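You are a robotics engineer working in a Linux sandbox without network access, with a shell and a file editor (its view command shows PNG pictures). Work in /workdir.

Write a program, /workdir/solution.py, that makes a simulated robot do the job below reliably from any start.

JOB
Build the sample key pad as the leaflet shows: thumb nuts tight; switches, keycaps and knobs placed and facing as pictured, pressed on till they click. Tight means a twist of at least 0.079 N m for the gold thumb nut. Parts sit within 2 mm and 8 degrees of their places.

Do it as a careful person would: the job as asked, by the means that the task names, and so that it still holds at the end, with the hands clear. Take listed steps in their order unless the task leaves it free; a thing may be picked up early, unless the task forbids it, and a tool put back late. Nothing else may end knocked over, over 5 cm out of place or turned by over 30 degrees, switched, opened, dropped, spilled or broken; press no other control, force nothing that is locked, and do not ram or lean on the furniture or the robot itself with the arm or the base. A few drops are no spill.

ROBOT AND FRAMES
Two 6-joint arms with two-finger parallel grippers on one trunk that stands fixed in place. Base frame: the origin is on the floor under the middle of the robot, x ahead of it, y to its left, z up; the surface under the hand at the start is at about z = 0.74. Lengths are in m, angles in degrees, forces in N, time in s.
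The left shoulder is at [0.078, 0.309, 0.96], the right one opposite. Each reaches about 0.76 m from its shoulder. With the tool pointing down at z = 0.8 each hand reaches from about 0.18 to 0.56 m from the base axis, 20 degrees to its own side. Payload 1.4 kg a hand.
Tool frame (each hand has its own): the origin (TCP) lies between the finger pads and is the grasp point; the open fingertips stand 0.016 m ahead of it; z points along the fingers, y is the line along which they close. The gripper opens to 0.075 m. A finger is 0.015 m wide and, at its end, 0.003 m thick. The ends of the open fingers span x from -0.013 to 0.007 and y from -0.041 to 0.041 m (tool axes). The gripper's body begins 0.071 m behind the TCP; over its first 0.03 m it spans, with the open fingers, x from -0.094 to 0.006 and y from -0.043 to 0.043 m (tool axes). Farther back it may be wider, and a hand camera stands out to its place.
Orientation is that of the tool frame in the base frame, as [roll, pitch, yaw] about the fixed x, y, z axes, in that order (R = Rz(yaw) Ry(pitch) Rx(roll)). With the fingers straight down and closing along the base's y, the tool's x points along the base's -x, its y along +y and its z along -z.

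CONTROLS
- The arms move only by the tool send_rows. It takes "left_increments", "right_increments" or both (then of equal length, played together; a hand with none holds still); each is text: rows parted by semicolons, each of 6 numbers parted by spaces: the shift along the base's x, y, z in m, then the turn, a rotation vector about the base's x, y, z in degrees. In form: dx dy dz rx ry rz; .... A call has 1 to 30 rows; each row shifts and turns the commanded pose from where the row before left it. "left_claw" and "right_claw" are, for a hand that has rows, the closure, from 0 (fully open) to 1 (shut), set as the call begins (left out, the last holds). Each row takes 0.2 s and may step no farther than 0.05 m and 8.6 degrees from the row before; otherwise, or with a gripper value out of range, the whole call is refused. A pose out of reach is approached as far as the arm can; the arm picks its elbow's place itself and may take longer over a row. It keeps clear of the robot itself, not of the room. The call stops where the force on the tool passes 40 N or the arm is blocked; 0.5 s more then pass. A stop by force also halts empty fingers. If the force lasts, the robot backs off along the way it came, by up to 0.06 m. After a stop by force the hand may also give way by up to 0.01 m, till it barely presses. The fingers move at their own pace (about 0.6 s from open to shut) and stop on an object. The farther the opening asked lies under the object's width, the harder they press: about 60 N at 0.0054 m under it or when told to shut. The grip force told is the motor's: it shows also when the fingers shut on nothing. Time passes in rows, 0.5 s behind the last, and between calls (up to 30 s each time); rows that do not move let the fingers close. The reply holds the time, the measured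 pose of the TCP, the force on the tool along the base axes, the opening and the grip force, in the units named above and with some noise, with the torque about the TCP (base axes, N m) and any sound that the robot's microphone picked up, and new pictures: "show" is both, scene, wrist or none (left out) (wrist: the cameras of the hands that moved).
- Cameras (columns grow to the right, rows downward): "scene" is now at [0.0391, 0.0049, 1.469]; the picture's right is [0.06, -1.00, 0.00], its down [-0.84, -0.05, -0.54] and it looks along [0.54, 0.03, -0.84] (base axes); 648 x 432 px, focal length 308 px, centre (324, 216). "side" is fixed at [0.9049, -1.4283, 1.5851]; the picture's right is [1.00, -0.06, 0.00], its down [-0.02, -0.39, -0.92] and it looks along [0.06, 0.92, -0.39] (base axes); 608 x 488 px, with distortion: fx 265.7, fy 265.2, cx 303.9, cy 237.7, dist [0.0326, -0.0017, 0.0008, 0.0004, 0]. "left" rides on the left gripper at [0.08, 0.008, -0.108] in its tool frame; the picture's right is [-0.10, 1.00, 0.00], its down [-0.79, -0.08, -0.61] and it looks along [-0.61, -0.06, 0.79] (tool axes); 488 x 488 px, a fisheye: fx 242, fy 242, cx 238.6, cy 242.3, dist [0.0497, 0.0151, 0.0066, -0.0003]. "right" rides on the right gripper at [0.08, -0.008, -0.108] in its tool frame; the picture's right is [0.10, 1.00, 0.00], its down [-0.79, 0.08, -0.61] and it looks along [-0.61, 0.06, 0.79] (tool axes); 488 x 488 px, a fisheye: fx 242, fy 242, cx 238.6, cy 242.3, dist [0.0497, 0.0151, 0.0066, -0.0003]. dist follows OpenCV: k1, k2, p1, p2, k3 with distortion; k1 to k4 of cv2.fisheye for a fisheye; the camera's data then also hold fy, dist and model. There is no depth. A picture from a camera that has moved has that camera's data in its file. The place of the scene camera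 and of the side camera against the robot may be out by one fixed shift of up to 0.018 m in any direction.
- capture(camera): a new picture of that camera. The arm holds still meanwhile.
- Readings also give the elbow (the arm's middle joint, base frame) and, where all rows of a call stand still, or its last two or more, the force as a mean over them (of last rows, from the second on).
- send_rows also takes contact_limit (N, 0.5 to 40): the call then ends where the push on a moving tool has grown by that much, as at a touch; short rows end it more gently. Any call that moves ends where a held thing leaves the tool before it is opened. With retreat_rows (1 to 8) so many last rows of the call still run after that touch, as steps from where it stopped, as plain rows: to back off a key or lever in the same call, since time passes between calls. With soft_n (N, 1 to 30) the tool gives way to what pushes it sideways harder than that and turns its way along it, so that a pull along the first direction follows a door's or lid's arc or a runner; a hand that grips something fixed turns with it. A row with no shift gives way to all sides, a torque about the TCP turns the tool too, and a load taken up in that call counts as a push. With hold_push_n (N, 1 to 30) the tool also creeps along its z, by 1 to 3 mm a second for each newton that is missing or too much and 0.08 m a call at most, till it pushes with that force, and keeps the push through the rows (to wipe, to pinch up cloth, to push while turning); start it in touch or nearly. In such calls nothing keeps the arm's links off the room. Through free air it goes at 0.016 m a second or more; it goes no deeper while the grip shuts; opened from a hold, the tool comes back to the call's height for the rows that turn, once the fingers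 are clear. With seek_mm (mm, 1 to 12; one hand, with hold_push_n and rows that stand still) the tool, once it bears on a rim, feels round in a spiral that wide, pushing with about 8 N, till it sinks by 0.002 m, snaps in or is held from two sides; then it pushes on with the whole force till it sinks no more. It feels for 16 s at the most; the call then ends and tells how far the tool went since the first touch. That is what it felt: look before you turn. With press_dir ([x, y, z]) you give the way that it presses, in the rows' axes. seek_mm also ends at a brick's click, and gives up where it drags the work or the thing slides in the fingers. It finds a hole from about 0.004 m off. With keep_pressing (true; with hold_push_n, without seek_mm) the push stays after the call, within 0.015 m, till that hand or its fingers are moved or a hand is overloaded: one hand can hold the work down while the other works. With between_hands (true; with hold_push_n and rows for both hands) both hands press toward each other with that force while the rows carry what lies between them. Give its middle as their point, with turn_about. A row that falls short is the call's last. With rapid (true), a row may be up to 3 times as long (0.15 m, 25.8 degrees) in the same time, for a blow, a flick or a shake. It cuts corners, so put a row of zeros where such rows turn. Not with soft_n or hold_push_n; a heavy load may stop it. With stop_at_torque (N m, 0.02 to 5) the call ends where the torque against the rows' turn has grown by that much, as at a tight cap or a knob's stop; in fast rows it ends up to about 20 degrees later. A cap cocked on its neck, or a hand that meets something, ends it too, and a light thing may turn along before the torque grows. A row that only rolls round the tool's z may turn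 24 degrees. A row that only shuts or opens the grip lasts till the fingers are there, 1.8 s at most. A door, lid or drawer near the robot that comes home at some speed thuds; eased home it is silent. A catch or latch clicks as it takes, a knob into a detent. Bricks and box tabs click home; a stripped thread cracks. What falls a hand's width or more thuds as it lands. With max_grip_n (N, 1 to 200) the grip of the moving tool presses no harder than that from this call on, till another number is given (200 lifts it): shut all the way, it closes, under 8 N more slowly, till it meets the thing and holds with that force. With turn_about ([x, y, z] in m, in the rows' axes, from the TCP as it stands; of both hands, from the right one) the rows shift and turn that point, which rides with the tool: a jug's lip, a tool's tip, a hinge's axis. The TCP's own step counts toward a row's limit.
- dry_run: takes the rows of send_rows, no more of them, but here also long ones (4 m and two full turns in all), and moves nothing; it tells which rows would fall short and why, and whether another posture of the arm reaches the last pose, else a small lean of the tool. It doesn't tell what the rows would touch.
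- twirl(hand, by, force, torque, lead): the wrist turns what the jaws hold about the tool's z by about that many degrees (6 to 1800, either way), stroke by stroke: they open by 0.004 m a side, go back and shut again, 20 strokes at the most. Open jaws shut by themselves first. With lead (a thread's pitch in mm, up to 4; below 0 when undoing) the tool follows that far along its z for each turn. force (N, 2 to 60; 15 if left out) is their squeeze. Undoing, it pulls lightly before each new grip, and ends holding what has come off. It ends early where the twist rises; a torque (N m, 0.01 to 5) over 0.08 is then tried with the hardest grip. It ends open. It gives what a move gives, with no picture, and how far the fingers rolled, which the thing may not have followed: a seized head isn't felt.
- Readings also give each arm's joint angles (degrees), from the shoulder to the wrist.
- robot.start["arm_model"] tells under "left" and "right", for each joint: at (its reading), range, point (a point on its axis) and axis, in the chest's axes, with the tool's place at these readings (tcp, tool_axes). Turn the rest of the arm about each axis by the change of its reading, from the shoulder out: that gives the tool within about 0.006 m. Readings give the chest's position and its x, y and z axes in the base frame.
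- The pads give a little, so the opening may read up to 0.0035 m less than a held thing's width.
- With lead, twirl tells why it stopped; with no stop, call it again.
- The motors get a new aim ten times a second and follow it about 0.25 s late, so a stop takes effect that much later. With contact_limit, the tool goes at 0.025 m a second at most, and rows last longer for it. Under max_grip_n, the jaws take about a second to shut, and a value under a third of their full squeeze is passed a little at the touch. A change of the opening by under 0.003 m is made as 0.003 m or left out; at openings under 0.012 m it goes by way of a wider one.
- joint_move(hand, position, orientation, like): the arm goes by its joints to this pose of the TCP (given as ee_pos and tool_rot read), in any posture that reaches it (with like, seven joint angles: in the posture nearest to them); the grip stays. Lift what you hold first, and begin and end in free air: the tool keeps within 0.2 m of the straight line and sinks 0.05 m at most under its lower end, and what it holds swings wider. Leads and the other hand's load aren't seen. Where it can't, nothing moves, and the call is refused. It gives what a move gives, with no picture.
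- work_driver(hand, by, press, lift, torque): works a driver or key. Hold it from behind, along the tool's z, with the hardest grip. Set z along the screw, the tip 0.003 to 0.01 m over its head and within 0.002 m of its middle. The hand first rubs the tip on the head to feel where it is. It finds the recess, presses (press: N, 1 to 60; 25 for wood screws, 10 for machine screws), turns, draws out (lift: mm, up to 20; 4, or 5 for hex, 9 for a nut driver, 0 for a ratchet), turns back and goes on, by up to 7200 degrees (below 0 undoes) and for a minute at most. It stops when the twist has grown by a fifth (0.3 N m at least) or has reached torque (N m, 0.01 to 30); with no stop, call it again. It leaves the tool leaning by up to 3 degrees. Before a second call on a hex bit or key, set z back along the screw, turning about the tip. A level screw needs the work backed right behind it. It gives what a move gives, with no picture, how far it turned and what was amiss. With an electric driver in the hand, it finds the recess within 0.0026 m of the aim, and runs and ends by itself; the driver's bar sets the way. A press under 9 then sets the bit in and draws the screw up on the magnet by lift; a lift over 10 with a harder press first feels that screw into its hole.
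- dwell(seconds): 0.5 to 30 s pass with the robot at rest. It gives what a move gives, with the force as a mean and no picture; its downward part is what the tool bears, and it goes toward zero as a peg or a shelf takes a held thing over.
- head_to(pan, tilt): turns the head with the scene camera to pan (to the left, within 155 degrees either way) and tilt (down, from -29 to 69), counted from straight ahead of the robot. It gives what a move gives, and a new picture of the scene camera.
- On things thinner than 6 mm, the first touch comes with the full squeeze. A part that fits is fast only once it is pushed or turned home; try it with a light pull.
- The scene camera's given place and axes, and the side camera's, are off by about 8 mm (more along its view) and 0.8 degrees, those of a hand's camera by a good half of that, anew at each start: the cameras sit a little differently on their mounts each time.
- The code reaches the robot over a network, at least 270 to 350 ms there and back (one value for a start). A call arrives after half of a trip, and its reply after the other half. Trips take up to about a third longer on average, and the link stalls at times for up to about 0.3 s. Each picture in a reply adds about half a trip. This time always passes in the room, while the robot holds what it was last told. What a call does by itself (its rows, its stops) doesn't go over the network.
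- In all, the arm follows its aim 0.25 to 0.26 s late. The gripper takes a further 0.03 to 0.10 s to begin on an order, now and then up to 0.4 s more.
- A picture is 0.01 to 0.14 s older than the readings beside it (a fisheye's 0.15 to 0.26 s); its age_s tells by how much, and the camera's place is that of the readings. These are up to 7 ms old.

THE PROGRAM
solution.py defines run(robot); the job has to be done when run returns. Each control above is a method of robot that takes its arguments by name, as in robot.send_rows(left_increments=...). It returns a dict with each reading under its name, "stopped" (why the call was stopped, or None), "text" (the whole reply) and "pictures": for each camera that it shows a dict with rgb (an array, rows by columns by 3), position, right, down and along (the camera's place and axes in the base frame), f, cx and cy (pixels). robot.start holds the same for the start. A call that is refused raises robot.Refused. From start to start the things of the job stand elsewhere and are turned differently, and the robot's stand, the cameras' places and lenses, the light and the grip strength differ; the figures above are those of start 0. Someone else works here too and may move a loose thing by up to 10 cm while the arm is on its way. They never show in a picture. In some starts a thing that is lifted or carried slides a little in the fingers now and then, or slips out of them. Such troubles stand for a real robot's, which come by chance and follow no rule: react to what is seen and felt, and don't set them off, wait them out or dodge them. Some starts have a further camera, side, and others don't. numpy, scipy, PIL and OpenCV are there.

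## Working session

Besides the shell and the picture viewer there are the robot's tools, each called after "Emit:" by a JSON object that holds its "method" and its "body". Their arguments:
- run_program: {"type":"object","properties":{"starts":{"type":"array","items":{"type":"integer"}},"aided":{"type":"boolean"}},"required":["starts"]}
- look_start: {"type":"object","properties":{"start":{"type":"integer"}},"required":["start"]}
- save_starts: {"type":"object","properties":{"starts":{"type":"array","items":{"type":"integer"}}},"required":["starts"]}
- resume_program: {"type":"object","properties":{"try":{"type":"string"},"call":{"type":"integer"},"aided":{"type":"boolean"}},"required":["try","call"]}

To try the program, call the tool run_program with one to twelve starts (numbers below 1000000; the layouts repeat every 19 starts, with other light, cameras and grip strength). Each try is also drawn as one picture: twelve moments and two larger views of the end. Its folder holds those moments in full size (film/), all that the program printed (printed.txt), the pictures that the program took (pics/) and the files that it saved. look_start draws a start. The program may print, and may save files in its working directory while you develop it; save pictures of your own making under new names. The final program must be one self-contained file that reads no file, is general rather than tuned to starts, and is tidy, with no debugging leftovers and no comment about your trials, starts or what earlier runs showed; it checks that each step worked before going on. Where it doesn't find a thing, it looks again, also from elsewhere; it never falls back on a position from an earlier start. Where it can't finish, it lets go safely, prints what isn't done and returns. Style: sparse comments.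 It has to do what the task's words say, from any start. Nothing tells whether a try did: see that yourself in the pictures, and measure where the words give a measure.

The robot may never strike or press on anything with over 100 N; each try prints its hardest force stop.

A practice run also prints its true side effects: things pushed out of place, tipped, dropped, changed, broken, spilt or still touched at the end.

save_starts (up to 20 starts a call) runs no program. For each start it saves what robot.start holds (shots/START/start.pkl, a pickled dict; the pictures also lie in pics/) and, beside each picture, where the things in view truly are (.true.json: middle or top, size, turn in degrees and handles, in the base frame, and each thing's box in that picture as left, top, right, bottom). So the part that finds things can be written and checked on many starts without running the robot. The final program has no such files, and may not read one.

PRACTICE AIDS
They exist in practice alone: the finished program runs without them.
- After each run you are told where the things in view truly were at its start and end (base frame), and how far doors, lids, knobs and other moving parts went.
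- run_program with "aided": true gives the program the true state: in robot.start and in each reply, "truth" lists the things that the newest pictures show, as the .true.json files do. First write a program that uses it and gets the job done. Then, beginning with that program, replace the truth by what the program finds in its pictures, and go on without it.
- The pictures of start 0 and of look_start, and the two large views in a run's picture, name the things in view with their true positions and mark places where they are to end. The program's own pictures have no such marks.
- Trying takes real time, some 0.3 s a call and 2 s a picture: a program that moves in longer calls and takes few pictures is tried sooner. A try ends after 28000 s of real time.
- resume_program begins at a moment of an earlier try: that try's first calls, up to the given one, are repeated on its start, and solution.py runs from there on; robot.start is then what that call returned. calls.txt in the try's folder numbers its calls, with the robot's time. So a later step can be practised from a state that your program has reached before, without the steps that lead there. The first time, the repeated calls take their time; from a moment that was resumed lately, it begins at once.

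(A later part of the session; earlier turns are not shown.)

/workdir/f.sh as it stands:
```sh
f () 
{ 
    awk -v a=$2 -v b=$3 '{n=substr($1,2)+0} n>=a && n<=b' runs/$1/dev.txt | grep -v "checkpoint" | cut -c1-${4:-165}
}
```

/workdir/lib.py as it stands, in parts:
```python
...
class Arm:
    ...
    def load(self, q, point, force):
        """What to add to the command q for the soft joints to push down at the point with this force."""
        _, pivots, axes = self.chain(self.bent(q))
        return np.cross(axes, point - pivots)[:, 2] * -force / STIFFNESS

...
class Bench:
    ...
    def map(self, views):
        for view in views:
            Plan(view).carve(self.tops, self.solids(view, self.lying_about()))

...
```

View /workdir/v/a.png

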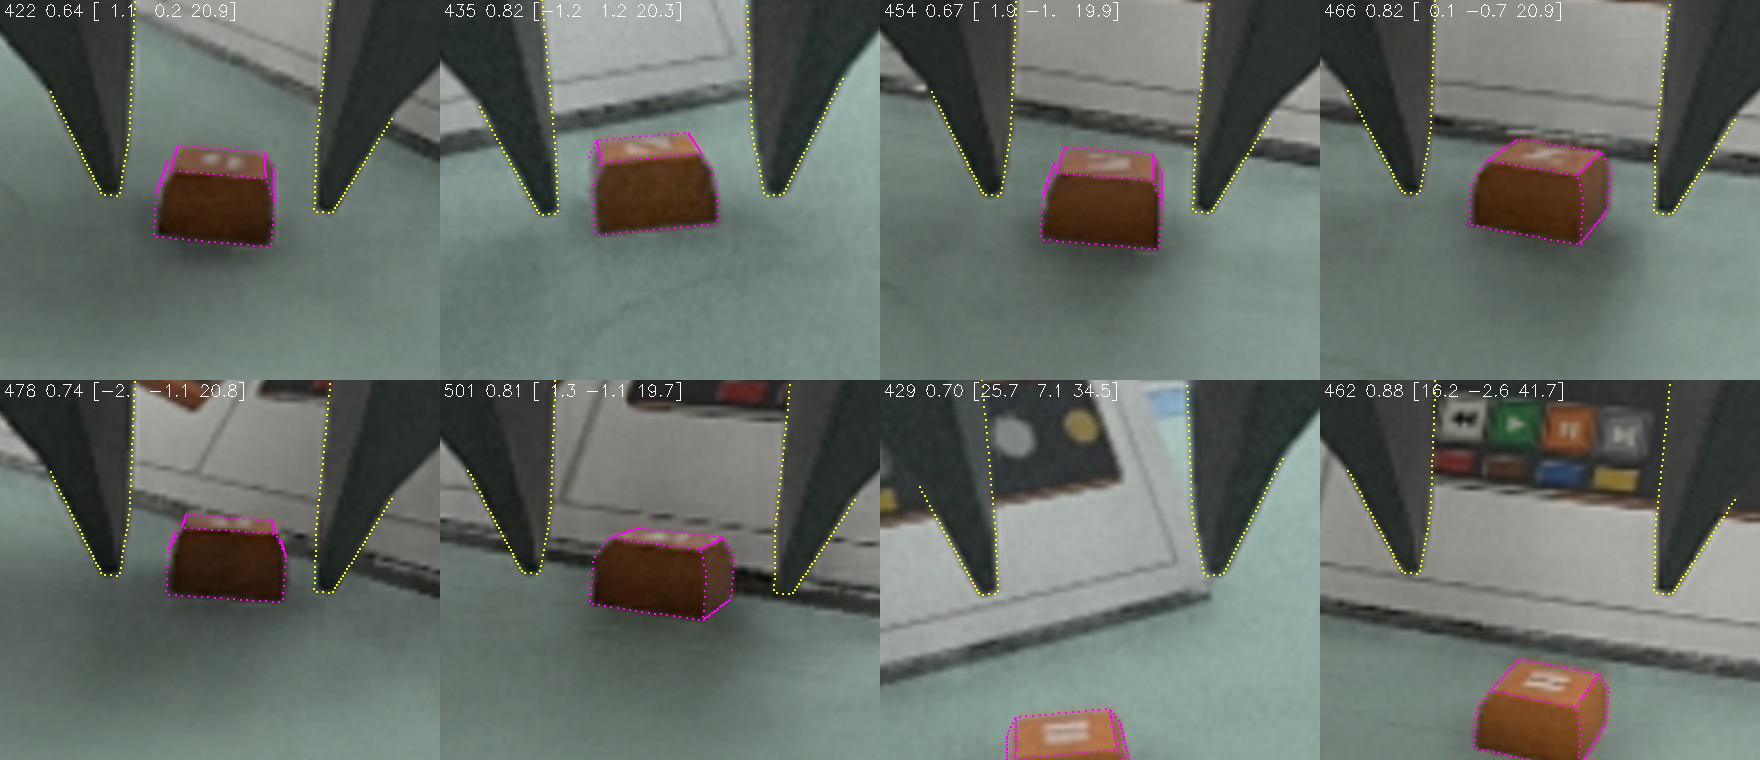

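```bash
cd /workdir; cat > tm.py <<'EOF'
# tm.py run [a b]: when things truly moved (aided runs)
import sys,pickle,numpy as np
st,L,V=pickle.load(open(f'/workdir/runs/{sys.argv[1]}/log.pkl','rb')); a,b=map(int,sys.argv[2:4]); key=sys.argv[4] if len(sys.argv)>4 else ''
last={}
for n,name,kw,r in [(0,0,0,st)]+L:
    for t in r.get('truth') or []:
        k=t['name']; c=np.array(t['centre']); o=last.setdefault(k,[])
        if not any(np.abs(c-p).max()<.004 and abs(t['tilt']-q)<5 for p,q in o[-(3 if 'nut' in k or 'knob' in k else 1):]):
            if o and a<=n<=b and key in k: print(n,name,k,t['centre'],t['yaw'],'tilt',t['tilt'])
            o.append((c,t['tilt']))
EOF
python3 tm.py 043_start65 70 135; echo; . ./f.sh; f 043_start72 480 720 170 | grep -v "held q\|  pad\|grip miss" | cut -c1-150 | head -64
```

```text
76 send_rows key pad base [0.434, 0.22, 0.769] 152.0 tilt 1
78 send_rows key pad base [0.421, 0.143, 0.763] 134.0 tilt 19
78 send_rows orange pause keycap [0.548, 0.044, 0.745] -77.0 tilt 0
96 send_rows key pad base [0.413, 0.139, 0.777] 134.0 tilt 19
98 send_rows key pad base [0.331, -0.003, 0.768] 89.0 tilt 2
101 send_rows key pad base [0.331, -0.002, 0.779] 90.0 tilt 3
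102 send_rows key pad base [0.376, 0.238, 0.769] 105.0 tilt 1
104 send_rows key pad base [0.377, 0.237, 0.755] 105.0 tilt 1
114 send_rows key pad base [0.376, 0.237, 0.773] 105.0 tilt 0
116 send_rows key pad base [0.33, -0.004, 0.767] 90.0 tilt 0
119 send_rows key pad base [0.33, -0.002, 0.777] 90.0 tilt 1
120 send_rows key pad base [0.376, 0.238, 0.769] 105.0 tilt 0
122 send_rows key pad base [0.376, 0.238, 0.755] 105.0 tilt 0
132 send_rows key pad base [0.376, 0.238, 0.773] 105.0 tilt 0
134 send_rows key pad base [0.329, -0.003, 0.768] 90.0 tilt 0

[480 1129s]   spin 0 -4 lag 1.3 Tz 0.1 w 12.6 at [-1.1 -1.8 -0.9]
[481 1130s]   spin -4 -8 lag 1.0 Tz 0.09 w 12.6 at [-0.7 -1.7 -0.8]
[482 1132s]   spin -8 -12 lag 1.5 Tz 0.16 w 12.6 at [-1.  -1.8 -0.9]
[483 1133s]   spin -12 -16 lag 1.6 Tz 0.22 w 12.6 at [-1.1 -2.1 -1.1]
[486 1138s]   checked gold nut False [([0.346, 0.078, 0.77], 55.0, 0), ([0.318, -0.09, 0.77], -94.0, 0)] [([0.332, -0.006, 0.755], -99.0, 0)]
[486 1138s] === STEP switch red -58.0
[486 1138s] plan red switch tilt 0 right at [ 550. -367.  762.] swing -73 tilt 0 clash 0 direct
[489 1148s]   confirm red switch True pics 1 q 0.54 moved [ 1.1  1.1  0.6  0.   0.1 -2.2]
[492 1153s]   grip False w 2.9
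[494 1156s] plan red switch tilt 0 right at [ 552. -360.  762.] swing 103 tilt 0 clash 0 direct
[497 1166s]   confirm red switch True pics 1 q 0.52 moved [ 0.4 -3.3 -0.1  0.3 -0.1 -1.7]
[502 1173s]   grip False w 0.0
[504 1176s] plan red switch tilt 0 right at [ 551. -370.  760.] swing 13 tilt 14 clash 0 via right at [ 487. -128.  760.] swing -21 tilt 14
[507 1181s]   confirm red switch True pics 2 q 0.53 moved [-2.2  3.8 -0.4 -0.2 -0.4 -3. ]
[512 1188s]   grip True w 14.0 off [ 1.5  0.   2.5  0.4 -0.8  1.7]
[519 1198s]   confirm red switch True pics 1 q 0.52 moved [ 2.2 -0.7 -0.1 -0.  -0.1 -4.1]
[519 1198s]   put red switch [ 3.3 -0.6 -0.1 -0.  -0.1 -4.2]
[519 1198s] plan red switch tilt 0 right at [ 493. -129.  762.] swing -25 tilt 0 clash 0 direct
[521 1202s]   confirm red switch True pics 1 q 0.54 moved [-0.1 -0.2 -0.  -0.1 -0.1  0.8]
[536 1223s]   grip True w 14.4 off [-1.3 -0.2 -0.6 -0.5 -0.6  0.9]
[538 1229s]   sight  layer [ 0.1 -0.1 -0. ] part [-2.3 -1.5 14.   0.4  0.8 -0.7]
[539 1232s]   peck aim [ 0. -4.  0.] landed [-0.2 -4.1 -0.1] over rim 1.8 Fz 7.2
[540 1232s]   sight T layer [ 0.1 -0.  -0. ] part [ 0.1 -4.5  7.  -0.4 -0.2 -0.1]
[541 1236s]   peck aim [ 0. -0.  0.] landed [-1.1  0.1 -0.1] over rim -0.3 Fz 5.7
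[542 1236s]   sight T layer [ 0.  -0.1 -0.1] part [-1.5 -0.1  3.8 -0.4  0.4  0.6]
[543 1240s]   peck aim [ 0.8 -0.1  0. ] landed [ 1.6 -1.4  0. ] over rim 3.5 Fz 8.5
[544 1240s]   sight T layer [-0.  -0.1 -0.1] part [ 1.6 -1.4  7.6 -0.6  0.1 -0.6]
[545 1243s]   peck aim [0.1 0.7 0. ] landed [-0.7  0.4 -0.3] over rim 2.2 Fz 5.9
[546 1243s]   sight T layer [-0.  -0.1 -0.1] part [-1.   0.2  6.4  0.   0.  -0.2]
[547 1247s]   peck aim [0.7 0.6 0. ] landed [ 0.4  0.8 -0.1] over rim 3.4 Fz 7.1
[548 1247s]   sight T layer [ 0.  -0.1 -0. ] part [ 0.6  0.9  7.4 -0.1 -0.  -0.8]
[549 1251s]   peck aim [ 0.5 -0.4  0. ] landed [ 0.7 -0.7 -0.1] over rim 3.3 Fz 7.1
[550 1251s]   sight T layer [ 0. -0. -0.] part [ 1.  -0.9  7.4 -0.3  0.   0.2]
[551 1254s]   peck aim [0. 0. 0.] landed [-0.7 -0.  -0.1] over rim 2.4 Fz 7.7
[552 1254s]   sight T layer [ 0.1 -0.1 -0. ] part [-1.   0.1  6.4 -0.7  0.4  0.1]
[553 1258s]   peck aim [ 0.7 -0.   0. ] landed [ 1.6 -0.5 -0.3] over rim 3.1 Fz 7.2
[554 1258s]   sight T layer [ 0.  -0.1 -0. ] part [ 1.9 -0.2  7.2 -0.5 -0.6 -0.3]
[555 1262s]   peck aim [-0.2 -3.7  0. ] landed [ 0.7 -4.8 -0. ] over rim 3.1 Fz 6.8
[556 1262s]   sight T layer [-0.8 -0.3 -0. ] part [ 1.5 -4.7  5.1 -0.5 -1.2  0.6]
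[557 1266s]   peck aim [-0.6  0.   0. ] landed [ 0.   0.6 -0.1] over rim 0.9 Fz 6.2
[558 1266s]   sight T layer [-0.3 -0.1 -0. ] part [-0.5  0.3  5.7 -0.3  0.4 -0.7]
[559 1270s]   peck aim [-0.7 -1.2  0. ] landed [-1.  -0.6 -0.2] over rim -1.3 Fz 6.4
[560 1272s]   press 10 Fz 11.1 moved [-0.6 -0.1 -1.5]
[561 1274s]   press 18 Fz 21.1 moved [-0.9  0.4 -1.5]
[562 1276s]    >> send_rows heard: snap
[562 1276s]   press 24 Fz 24.3 moved [-0.4  0.2 -2.2]
[565 1280s]   checked red switch True [([0.342, 0.052, 0.766], 171.0, 0)] [([0.332, -0.006, 0.755], -99.0, 0)]
[565 1280s] === STEP switch brown -38.95
[565 1280s] plan brown switch tilt 0 right at [288.  52. 764.] swing 51 tilt 0 clash 6 direct
[567 1283s]   confirm brown switch True pics 1 q 0.56 moved [ 1.8 -0.  -1.4 -0.1 -0.3 -1.4]
[572 1290s]   grip True w 14.4 off [ 0.8  0.2  0.3 -0.2  0.   0.9]
[574 1293s]   sight  layer [ 0.1 -0.2 -0.1] part [-1.1 -1.4 17.8 -0.1  0.2  0.3]
[575 1297s]   peck aim [ 0. -4.  0.] landed [ 0.3 -5.1 -0.1] over rim -1.8 Fz 5.9
[576 1297s]   sight T layer [ 0.8  0.3 -0.2] part [-0.8 -6.9  3.5 -0.6  0.5 -0.1]
[577 1301s]   peck aim [-0.1  0.3  0. ] landed [ 1.1  0.4 -0.1] over rim -3.6 Fz 2.5
[578 1303s]   press 10 Fz 11.8 moved [-0.6 -0.1 -1.4]
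[579 1305s]   press 18 Fz 18.7 moved [ 0.1 -0.3 -1.7]
[580 1307s]   press 24 Fz 24.0 moved [-0.5  0.  -1.3]
[581 1309s]   press 5 Fz 8.3 moved [ 1.  -0.1  3.3]
[582 1309s]   sight T layer [ 0.4 -0.1 -0.1] part [ 1.1  0.1 -0.8 -0.2 -0.5 -0.3]
[589 1321s]   press 18 Fz 18.5 moved [-1.6  0.2 -2.7]
[590 1323s]    >> send_rows heard: snap
[590 1323s]   press 24 Fz 25.0 moved [-0.7  0.4 -2.4]
[591 1325s]   checked brown switch True [([0.339, 0.033, 0.766], 80.0, 0)] [([0.332, -0.006, 0.755], -99.0, 0)]
```

```bash
cd /workdir; ls; wc -l src/*.py; pkill -f mem.txt; df -h /workdir | tail -1
```

```text
__pycache__
an1.py
an10.py
an11.py
an12.py
an2.py
an3.py
an4.py
an5.py
an6.py
an7.py
an8.py
an9.py
build.sh
dev.py
ds.py
dv.py
e.py
ed.py
exp
exp_head.py
f.sh
fit_base.pkl
fit_board.pkl
fit_plate.pkl
fitdims.py
g1.py
geo.py
kin.py
lay.py
lib.py
lib.sh
lib_old.py
mk.sh
mkset.py
mod0.py
o1
o1.txt
o2
o2.txt
padviews.pkl
pics
pk.py
runs
set.pkl
shots
sm.py
small.pkl
solution.py
src
src_old
st.py
start0
t1.py
t2.py
t3.py
t4.py
t5.py
t6.py
t7.py
t8.py
t9.py
tab.py
tm.py
v
vz.py
   91 src/a_geo.py
  180 src/b_shapes.py
  154 src/c_view.py
  289 src/d_arm.py
   62 src/e_world.py
  133 src/f_plan.py
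  191 src/f_things.py
  281 src/g_bench.py
  204 src/h_hands.py
  332 src/i_job.py
   10 src/z_run.py
 1927 total
/dev/vda        252G  5.3G   76G   7% /
```

```bash
cd /workdir; cat src/a_geo.py src/b_shapes.py src/d_arm.py
```

```text
from collections import namedtuple
from functools import lru_cache
from itertools import islice, product

import cv2
import numpy as np
from scipy.spatial.transform import Rotation

MM = 1e-3
UP = np.array([0., 0., 1.])
TABLE = 0.74


def turn(w):
    t = np.sqrt(np.dot(w, w))
    if t < 1e-12:
        return np.eye(3)
    K = np.array([[0, -w[2], w[1]], [w[2], 0, -w[0]], [-w[1], w[0], 0]]) / t
    return np.eye(3) + np.sin(t) * K + (1 - np.cos(t)) * K @ K


def rotvec(R):
    return Rotation.from_matrix(R).as_rotvec()


def rx(deg):
    return turn([np.radians(deg), 0, 0])


def ry(deg):
    return turn([0, np.radians(deg), 0])


def rz(deg):
    return turn([0, 0, np.radians(deg)])


def pose(p=(0, 0, 0), R=np.eye(3)):
    T = np.eye(4)
    T[:3, :3], T[:3, 3] = R, p
    return T


def inv(T):
    return pose(-T[:3, :3].T @ T[:3, 3], T[:3, :3].T)


def carry(T, X):
    return np.asarray(X) @ T[:3, :3].T + T[:3, 3]


def nudge(T, d):
    """T moved by d = (shift, rotation vector) in its own axes."""
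    return T @ pose(d[:3], turn(d[3:]))


def offset(A, B):
    """The d for which nudge(A, d) is B."""
    D = inv(A) @ B
    return np.r_[D[:3, 3], rotvec(D[:3, :3])]


def unit(v):
    v = np.asarray(v, float)
    return v / np.maximum(np.linalg.norm(v, axis=-1, keepdims=True), 1e-12)


def yaw_of(T):
    return np.degrees(np.arctan2(T[1, 0], T[0, 0]))


def tilt_of(T):
    return np.degrees(np.arccos(np.clip(T[2, 2], -1, 1)))


def wrap(degrees):
    return (degrees + 180) % 360 - 180


def lifted(T, dz):
    return pose(dz * UP) @ T


def close(A, B, mm, degrees):
    d = offset(A, B)
    return np.linalg.norm(d[:3]) < mm * MM and np.linalg.norm(d[3:]) < np.radians(degrees)


def apart(a, b):
    """The distance of two points as seen from above."""
    return np.hypot(a[0] - b[0], a[1] - b[1])


# ---------------------------------------------------------------- shapes (drawn in mm)

def square(a, b=None, x=0, y=0):
    b = a if b is None else b
    return np.array([[-a, -b], [a, -b], [a, b], [-a, b]]) / 2 + [x, y]


def circle(d, x=0, y=0, n=24):
    t = np.arange(n) * 2 * np.pi / n
    return d / 2 * np.c_[np.cos(t), np.sin(t)] + [x, y]


def rounded(a, b, r):
    arc = circle(2 * r, n=12)
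    return np.vstack([arc[np.arange(k, k + 4) % 12] + c
                      for k, c in zip((6, 9, 0, 3), square(a - 2 * r, b - 2 * r))])


class Shape:
    """Points along the edges of a thing, and the convex solids that hide what lies behind it."""

    def __init__(self, step=2):
        self.step, self.solids = step * MM, []
        self.points, self.along, self.face1, self.face2 = (np.zeros((0, 3)) for _ in range(4))
        self.smooth = np.zeros(0, bool)

    def edge(self, a, b, face1, face2, smooth=False):
        n = max(1, round(np.linalg.norm(b - a) / self.step))
        self.points = np.vstack([self.points, a + np.outer((np.arange(n) + .5) / n, b - a)])
        self.along = np.vstack([self.along, np.tile(unit(b - a), (n, 1))])
        self.face1 = np.vstack([self.face1, np.tile(face1, (n, 1))])
        self.face2 = np.vstack([self.face2, np.tile(face2, (n, 1))])
        self.smooth = np.r_[self.smooth, np.full(n, smooth)]

    def loft(self, *rings, smooth=False, edges=True, solid=True, soft=()):
        """A convex body through (height, outline) rings; soft rings show only in silhouette."""
        V = [np.c_[ring, np.full(len(ring), z)] * MM for z, ring in rings]
        n = len(V[0])
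        sides = [unit(np.cross(np.roll(a, -1, 0) - a, b - a)) for a, b in zip(V, V[1:])]
        faces = [np.tile(-UP, (n, 1))] + sides + [np.tile(UP, (n, 1))]
        for k, v in enumerate(V if edges else []):
            for i in range(n):
                self.edge(v[i], v[(i + 1) % n], faces[k][i], faces[k + 1][i], k in soft)
                if k:
                    self.edge(V[k - 1][i], v[i], sides[k - 1][i - 1], sides[k - 1][i], smooth)
        if solid:
            normals, corners = np.vstack(sides + [UP, -UP]), np.vstack(V)
            self.solids.append((normals, (corners @ normals.T).max(0), corners))
        return self

    def prism(self, z0, z1, outline, **kw):
        return self.loft((z0, outline), (z1, outline), **kw)

    def mark(self, z, outline, face=UP):
        v = np.c_[outline, np.full(len(outline), z)] * MM
        for i in range(len(v)):
            self.edge(v[i - 1], v[i], face, face)
        return self

    def add(self, other, T=np.eye(4)):
        R = T[:3, :3]
        self.points = np.vstack([self.points, carry(T, other.points)])
        for name in ('along', 'face1', 'face2'):
            setattr(self, name, np.vstack([getattr(self, name), getattr(other, name) @ R.T]))
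        self.smooth = np.r_[self.smooth, other.smooth]
        self.solids += moved(other.solids, T)
        return self

    def corners(self):
        return np.vstack([s[2] for s in self.solids])


def moved(solids, T):
    R = T[:3, :3]
    return [(A @ R.T, b + A @ R.T @ T[:3, 3], carry(T, V)) for A, b, V in solids]


def hidden(solids, X, grow=0.):
    """Which points X the solids hide from the origin."""
    out, rays = np.zeros(len(X), bool), unit(X)
    for A, b, V in solids:
        axis = unit(V.mean(0))
        cone = np.arccos((unit(V) @ axis).min()) + .05
        i = np.flatnonzero(~out & (rays @ axis > np.cos(cone)))
        slope = X[i] @ A.T
        t = (b + grow) / np.where(np.abs(slope) < 1e-12, 1e-12, slope)
        out[i] = np.where(slope < 0, t, 0).max(1).clip(0) < np.where(slope >= 0, t, 1).min(1).clip(None, 1)
    return out


def depths(solids, X, grow):
    """How far along each ray X each solid is met, if at all."""
    out = []
    for A, b, _ in solids:
        slope = X @ A.T + 1e-12
        t = (b + grow) / slope
        enter, leave = np.where(slope < 0, t, 0).max(1), np.where(slope > 0, t, 9).min(1)
        out.append(np.where(enter < leave, enter, np.inf))
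    return np.array(out)


STUDS, SHAFTS = (-85, 85), (28, 56)
KEYS = tuple(-58 + 19.05 * k for k in range(4))
DECK, RAILS, STUD_TOP = 12, 16, 30
BOARD_THICK, PLATE_THICK, SHAFT_TOP = 1.6, 5, 19.6
PLATE_TOP = RAILS + BOARD_THICK + PLATE_THICK


def base_shape():
    s = Shape().prism(2, DECK, rounded(189.4, 49.8, 5), smooth=True)
    for x in STUDS:
        s.prism(DECK, RAILS, square(140, 5, 0, np.sign(x) * 14))
        s.prism(DECK, RAILS, circle(9.5, x, n=6))
        s.prism(RAILS, STUD_TOP - .5, circle(4, x, n=12), smooth=True)
    return s.mark(DECK, square(60, 6.2, -50, -21.9))


def board_shape():
    s = Shape().prism(0, BOARD_THICK, square(186, 44), soft=(0,))
    for x in STUDS:
        s.mark(BOARD_THICK, circle(4.7, x, n=8)).mark(BOARD_THICK, circle(9.4, x, n=16))
    for x in KEYS:
        s.mark(BOARD_THICK, circle(3.5, x, n=8)).mark(BOARD_THICK, circle(8.2, x, n=16))
    for x in SHAFTS:
        s.prism(BOARD_THICK, 7.6, square(12, x=x))
        s.prism(7.6, SHAFT_TOP - .5, circle(5.9, x, n=12), smooth=True)
    return s


def plate_shape():
    s = Shape().prism(0, PLATE_THICK, square(188, 46), solid=False)
    holes = sorted([(x, 4.6) for x in STUDS] + [(x, 14.3) for x in KEYS] + [(x, 14.7) for x in SHAFTS])
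    for x, size in holes:
        s.mark(PLATE_THICK, square(size, x=x) if size > 5 else circle(size, x, n=8))
    for x in KEYS:
        s.mark(PLATE_THICK, square(14, 7, x, -16.5))
    ends = [-94] + [x + side * size / 2 for x, size in holes for side in (-1, 1)] + [94]
    bars = [square(b - a, 16, (a + b) / 2) for a, b in zip(ends[::2], ends[1::2])]
    bars += [square(188, 15.8, 0, side * 15.1) for side in (-1, 1)]
    bars += [square(6, 6, x, side * 5.3) for x in STUDS for side in (-1, 1)]
    for bar in bars:
        s.prism(0, PLATE_THICK, bar, edges=False)
    return s


def switch_shape():
    s = Shape(1).prism(0, 4, square(13.7))
    s.loft((4, square(15.4)), (8.7, square(15.4)), (10.8, square(13.6)), soft=(1,))
    return s.prism(10.8, 14.7, square(4, 1.3)).prism(10.8, 14.7, square(1.3, 4))


def cap_shape():
    return Shape(1).loft((0, square(17.9)), (7, square(17.9)), (10.3, square(14.5)), soft=(1,))


def nut_shape():
    return Shape(1).prism(0, 13.6, circle(13.5, n=32), smooth=True)


def knob_shape():
    return Shape(1).loft((0, circle(18, n=40)), (15.2, circle(17.9, n=40)), (16, circle(16.2, n=40)),
                         smooth=True, soft=(1,))


def hand_shape(width, edges=False):
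    """The fingers at this opening, and the gripper's body, in the tool frame."""
    s = Shape(1)
    for side in (-1, 1):
        def ring(z, far, near, thick):
            return z, square(near - far, thick, (near + far) / 2, side * (width / MM + thick) / 2)
        knee, root = ring(-10.8, -25.6, 6.5, 7.6), ring(-30, -32.7, 7.1, 14.8)
        s.loft(knee, ring(16, -5.3, 6.5, 2.7), edges=edges, smooth=True, soft=(0, 1))
        s.loft(root, knee, edges=False).loft(ring(-66, -80, 10, 34), root, edges=False)
    return s.prism(-200, -55, square(108, 150, -42), edges=False)


SHAPES = dict(base=base_shape(), board=board_shape(), plate=plate_shape(), switch=switch_shape(),
              cap=cap_shape(), nut=nut_shape(), knob=knob_shape())


# ---------------------------------------------------------------- arms

JOINTS = [0, 1, 3, 4, 5, 6]
DOWN = np.diag([-1., 1., -1.])
TIP = np.array([2, 0, 16]) * MM
OPEN = 0.075
BODY = np.array([[-44, 0, -165], [85, 0, -110], [-94, 45, -70], [-94, -45, -70], [0, 70, -70], [0, -70, -70]]) * MM
CAL_SIGMA = np.r_[np.radians([1.5, 1.5, 2, 4, 2, 2.5]), np.radians([3, 3, 5]), [3 * MM] * 3, np.radians([.5] * 3)]
LAG = np.radians([.2, .6, .33, .15, .37, .33])
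STIFFNESS = np.array([80., 80, 80, 10, 10, 10])


def facing(heading, pitch=0, roll=0):
    """Fingers down, the camera behind them as seen along the heading; pitch swings them forward."""
    return rz(heading) @ ry(-pitch) @ rx(roll) @ DOWN


class Stuck(Exception):
    """A step did not work out."""


class Arm:
    """Joint angles are as read; tool and camera poses are the true ones, by the calibration."""

    def __init__(self, robot, side):
        self.robot, self.side, self.sign = robot, side, 1 if side == 'left' else -1
        start = robot.start
        model, chest = start['arm_model'][side], np.array(start['chest position'])
        self.home, self.limits = np.radians(model['at'])[JOINTS], np.radians(model['range'])[JOINTS]
        self.pivots, self.axes = np.array(model['point'])[JOINTS] + chest, unit(np.array(model['axis'])[JOINTS])
        self.flange = pose(model['tcp'] + chest, Rotation.from_matrix(np.transpose(model['tool_axes'])).as_matrix())
        self.stopped = self.clicked = False
        self.read(start)
        self.mount = inv(self.chain(self.q)[0]) @ View(start['pictures'][side]).told
        self.grip = inv(self.mount)
        self.cal = np.zeros(15)
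        self.held = self.hold = self.taken = None
        self.believe(self.q)

    def chain(self, q):
        R, t, pivots, axes = np.eye(3), np.zeros(3), np.zeros((6, 3)), np.zeros((6, 3))
        for j in range(6):
            pivots[j], axes[j] = R @ self.pivots[j] + t, R @ self.axes[j]
            R = R @ turn(self.axes[j] * (q[j] - self.home[j]))
            t = pivots[j] - R @ self.pivots[j]
        return pose(t, R) @ self.flange, pivots, axes

    def levers(self, q):
        """How gravity loads the shoulder, the elbow and the wrist."""
        T, pivots, axes = self.chain(q)
        return np.cross(axes[1:4], carry(T, [-.03, 0, -.1]) - pivots[1:4])[:, 2] + [.3, .2, 0]

    def bent(self, q, levers=None):
        return q + self.cal[:6] + np.r_[0, self.cal[6:9] * (self.levers(q) if levers is None else levers), 0, 0]

    def camera(self, q):
        return nudge(self.chain(self.bent(q))[0] @ self.mount, self.cal[9:])

    def tool(self, q=None):
        return self.camera(self.q if q is None else q) @ self.grip

    def nominal(self, T, q):
        """Joint angles near q that put the uncalibrated tool at T, or None."""
        q = q.copy()
        for _ in range(25):
            now, pivots, axes = self.chain(q)
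            error = np.r_[T[:3, 3] - now[:3, 3], rotvec(T[:3, :3] @ now[:3, :3].T)]
            if np.abs(error).max() < 1e-6:
                return q
            J = np.vstack([np.cross(axes, now[:3, 3] - pivots).T, axes.T])
            step = np.linalg.solve(J.T @ J + 1e-7 * np.eye(6), J.T @ error)
            q += step * min(1, .5 / np.abs(step).max())
            q[2] = max(q[2], np.radians(16))
        return None

    def solve(self, T, seed=None):
        """Joint angles that put the true tool at T, or None."""
        goal = T @ inv(nudge(self.mount, self.cal[9:]) @ self.grip)
        if seed is None:
            wrist = carry(goal, BODY[0]) - self.pivots[0]
            heading = np.arctan2(wrist[1], wrist[0])
            local = turn(-heading * UP) @ goal[:3, :3]
            roll = np.arctan2(local[1, 0], local[1, 1])
            seed = np.r_[-self.sign * heading, np.radians([40, 70, 55, 90]), self.sign * -roll]
        bent = self.nominal(goal, seed)
        if bent is None:
            return None
        q = bent - self.cal[:6]
        for _ in range(2):
            q = q + bent - self.bent(q)
        return q

    def slack(self, q):
        """Degrees to the nearest joint limit or to the stretched elbow."""
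        return np.degrees(min((q - self.limits[:, 0]).min(), (self.limits[:, 1] - q).min(), q[2] - np.radians(18)))

    def may_reach(self, T):
        """Whether the hand at T is clear of the bench and the stand, and not plainly too far off or turned too far."""
        body = carry(T, BODY)
        wrist = body[0] - self.pivots[0]
        at_stand = (body[:, 0] < np.where(BODY[:, 0] > 0, .21, .195)) & (body[:, 2] < .9)
        return body[:, 2].min() > TABLE + .021 and not at_stand.any() and \
            np.hypot(*wrist[:2]) < .615 and unit(wrist[:2]) @ unit(T[1::-1, 1] * [1, -1]) > -.8

    def reaches(self, T, margin=5):
        """The joint angles for T if it is safely within reach."""
        q = self.solve(T) if self.may_reach(T) else None
        return q if q is not None and self.slack(q) > margin else None

    def read(self, reply):
        self.reply, name = reply, self.side + '_'
        q = np.radians(reply[name + 'joint angles'])[JOINTS]
        T, pivots, axes = self.chain(q)
        R = Rotation.from_euler('xyz', reply[name + 'tool_rot'], degrees=True).as_matrix()
        J = np.vstack([np.cross(axes, T[:3, 3] - pivots).T * 15, axes.T, np.eye(6)])
        error = np.r_[(reply[name + 'ee_pos'] - T[:3, 3]) * 15, rotvec(R @ T[:3, :3].T), np.zeros(6)]
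        self.q = q + np.linalg.lstsq(J, error, rcond=None)[0]
        self.width, self.force = reply[name + 'width'], np.array(reply[name + 'ft_force'])
        self.listen(reply)

    def listen(self, reply):
        """A push fit snaps as it goes home and pops as it comes off."""
        text = reply.get('text', '')
        if 'snap' in text or 'pop' in text:
            self.clicked = text.rfind('snap') > text.rfind('pop')

    def send(self, commands, claw=None, **options):
        """Play joint-space commands as rows."""
        rows, pace = [], 3 if options.get('rapid') else 1
        for q in commands:
            T = self.chain(q)[0]
            while True:
                step = np.r_[(T - self.aim)[:3, 3], np.degrees(rotvec(T[:3, :3] @ self.aim[:3, :3].T))]
                n = int(max(np.linalg.norm(step[:3]) / .048, np.linalg.norm(step[3:]) / 8.4) / pace) + 1
                step = np.r_[(step[:3] / n).round(4), (step[3:] / n).round(2)]  # the robot keeps no more digits
                self.aim = pose(self.aim[:3, 3] + step[:3], turn(np.radians(step[3:])) @ self.aim[:3, :3])
                rows.append(' '.join('%.4f' % v for v in step))
                if n == 1:
                    break
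        self.command = commands[-1].copy()
        if claw is not None:
            options[self.side + '_claw'] = float(np.clip(1 - claw / OPEN, 0, 1))
        for k in range(0, len(rows), 30):
            options[self.side + '_increments'] = ';'.join(rows[k:k + 30])
            self.read(self.robot.send_rows(**options))
            self.stopped = bool(self.reply['stopped']) or 'out of reach' in self.reply['text']
            if self.stopped:
                return self.resync()

    def believe(self, command):
        self.command, self.aim = command.copy(), self.chain(command)[0]

    def resync(self):
        """A stop leaves the commanded pose unknown: command the present one outright."""
        q, T = self.q, self.chain(self.q)[0]
        angles = Rotation.from_matrix(T[:3, :3]).as_euler('xyz', degrees=True)
        try:
            self.read(self.robot.joint_move(hand=self.side, position=T[:3, 3].round(4).tolist(),
                                            orientation=angles.round(2).tolist(),
                                            like=np.degrees(np.insert(q, 2, 0)).round(1).tolist()))
        except self.robot.Refused:
            pass
        self.believe(q)

    def path(self, q, T, step):
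        """Joint angles on a way from q to T that does not dip under the straight line; fast ones ease in and out."""
        goal = self.solve(T)
        if goal is None or self.slack(goal) < 0:
            raise Stuck('the %s arm cannot reach there' % self.side)
        now, far = self.tool(q), np.degrees(np.abs(goal - q).max())
        d = offset(now, T)
        fast = step > .01
        n = int((1 + .3 * fast) * max(np.linalg.norm(d[:3]) / step, far / 7)) + 1 + fast
        shares, way = np.arange(1, n) / n, []
        for s in (1 - np.cos(np.pi * shares)) / 2 if fast else shares:
            between = q + s * (goal - q)
            S = nudge(now, s * d) if far < 25 else self.tool(between)
            S[2, 3] = max(S[2, 3], now[2, 3] + s * (T[2, 3] - now[2, 3]))
            better = self.solve(S, between)
            way.append(between if better is None or self.slack(better) < 0 else better)
        return way + [goal]

    def lead(self, way):
        """Commands that run ahead of the way by what friction holds each joint back."""
        commands, last, play = [], self.q, np.zeros(6)
        for q in way:
            play = np.clip(play + (q - last) / np.radians(.25), -1, 1)
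            commands.append(q + play * LAG)
            if self.held and self.held.spec.weight:
                commands[-1] -= self.load(q, carry(self.tool(q), self.hold[:3, 3]), self.held.spec.weight)
            last = q
        return commands

    def go(self, *poses, step=.04, **options):
        way = [self.q]
        for T in poses:
            way += self.path(way[-1], T, step)
        commands = self.lead(way[1:])
        self.send(commands + commands[-1:], **options)
        if self.stopped:
            raise Stuck('the %s arm was stopped on its way' % self.side)
        if step > .01 and np.abs(self.q - way[-1]).max() > np.radians(1.5):
            self.read(self.robot.dwell(seconds=.5))

    def load(self, q, point, force):
        """What to add to the command q for the soft joints to push down at the point with this force."""
        _, pivots, axes = self.chain(self.bent(q))
        return np.cross(axes, point - pivots)[:, 2] * -force / STIFFNESS

    def press(self, point, force):
        """Bear down from where the hand stands."""
        dq = self.load(self.q, point, force)
        goal = self.q + dq + LAG * [0, 1, 1, 0, 0, 0] * np.sign(dq)
        self.send([self.command + s * (goal - self.command) for s in (.25, .5, .75, 1, 1, 1)])

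    def spin(self, start, axis, first, last, push, step, wait=0, **options):
        """Turn the tool, which stood at start, about the upright through axis, pushing down."""
        way = [self.q]
        for angle in np.linspace(first, last, int(abs(last - first) / step) + 2)[1:]:
            q = self.solve(pose(axis, rz(angle)) @ pose(-axis) @ start, way[-1])
            if q is None or self.slack(q) < 0:
                raise Stuck('the %s wrist cannot turn there' % self.side)
            way.append(q)
        commands = [c + self.load(c, axis, push) for c in self.lead(way[1:])]
        self.send([self.q] * wait + commands, **options)

    def bearing(self, point):
        return np.degrees(np.arctan2(*(point[:2] - self.pivots[0, :2])[::-1]))

    def viewpoint(self, point, swing, lean=0, height=.23):
        """A pose within reach that has the point in the clear part of the picture, or None."""
        bearing = self.bearing(point)
        for more in range(0, 50, 5):
            R = rz(bearing) @ ry(-lean - more) @ facing(swing * self.sign)
            sight = R @ unit([-.17, 0, 1])
            T = pose(point + sight * height / sight[2] - R @ self.mount[:3, 3], R)
            if self.reaches(T) is not None:
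                return T
        return None

    def above(self, T, height):
        """T raised to the height, and drawn in toward the shoulder as far as need be."""
        S = lifted(T, max(0, height - T[2, 3]))
        inward = unit((self.pivots[0] - T[:3, 3]) * [1, 1, 0])
        for k in range(12):
            if self.reaches(pose(k * .01 * inward) @ S, 2) is not None:
                return pose(k * .01 * inward) @ S
        return S

    def jaws(self, width, force=200):
        self.send([self.q] * 2, claw=width, max_grip_n=force)

    def dropped(self):
        return self.held is not None and self.width < (self.held.spec.width - 4.5) * MM

    def snap(self):
        reply = self.robot.capture(camera=self.side)
        self.listen(reply)
        view = View(reply['pictures'][self.side])
        view.arm, view.q = self, self.q
        view.hand = moved(hand_shape(self.width).solids, self.grip)
        return view

    def steady_snap(self):
        """A picture taken once the hand has stopped swaying and nothing in sight moves."""
        view = self.snap()
        for _ in range(5):
            last, view = view, self.snap()
            a, b = (cv2.GaussianBlur(v.rgb.mean(2, np.float32), (0, 0), 1.2) for v in (last, view))
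            if np.percentile(np.abs(a / a.mean() - b / b.mean()), 99.8) < .3:
                break
        return view

    def find_fingers(self, views):
        """Where the open fingers are in the camera's frame."""
        shape, sigma = hand_shape(self.width, edges=True), spread(4, .05)
        tips = Shape().add(shape)
        keep = shape.points[:, 2] > 13 * MM
        for name in ('points', 'along', 'face1', 'face2', 'smooth'):
            setattr(tips, name, np.repeat(getattr(shape, name)[keep], 2, 0))
        tips.solids = []
        shape.add(tips)
        fits = sorted((v.locate(shape, inv(self.mount), sigma, [], 6) for v in views), key=lambda f: -f.quality)
        good = [offset(inv(self.mount), f.T) for f in fits if f.quality > fits[0].quality - .1]
        self.grip = nudge(inv(self.mount), np.median(good, 0))
        for view in views:
            view.hand = moved(hand_shape(self.width).solids, self.grip)
```

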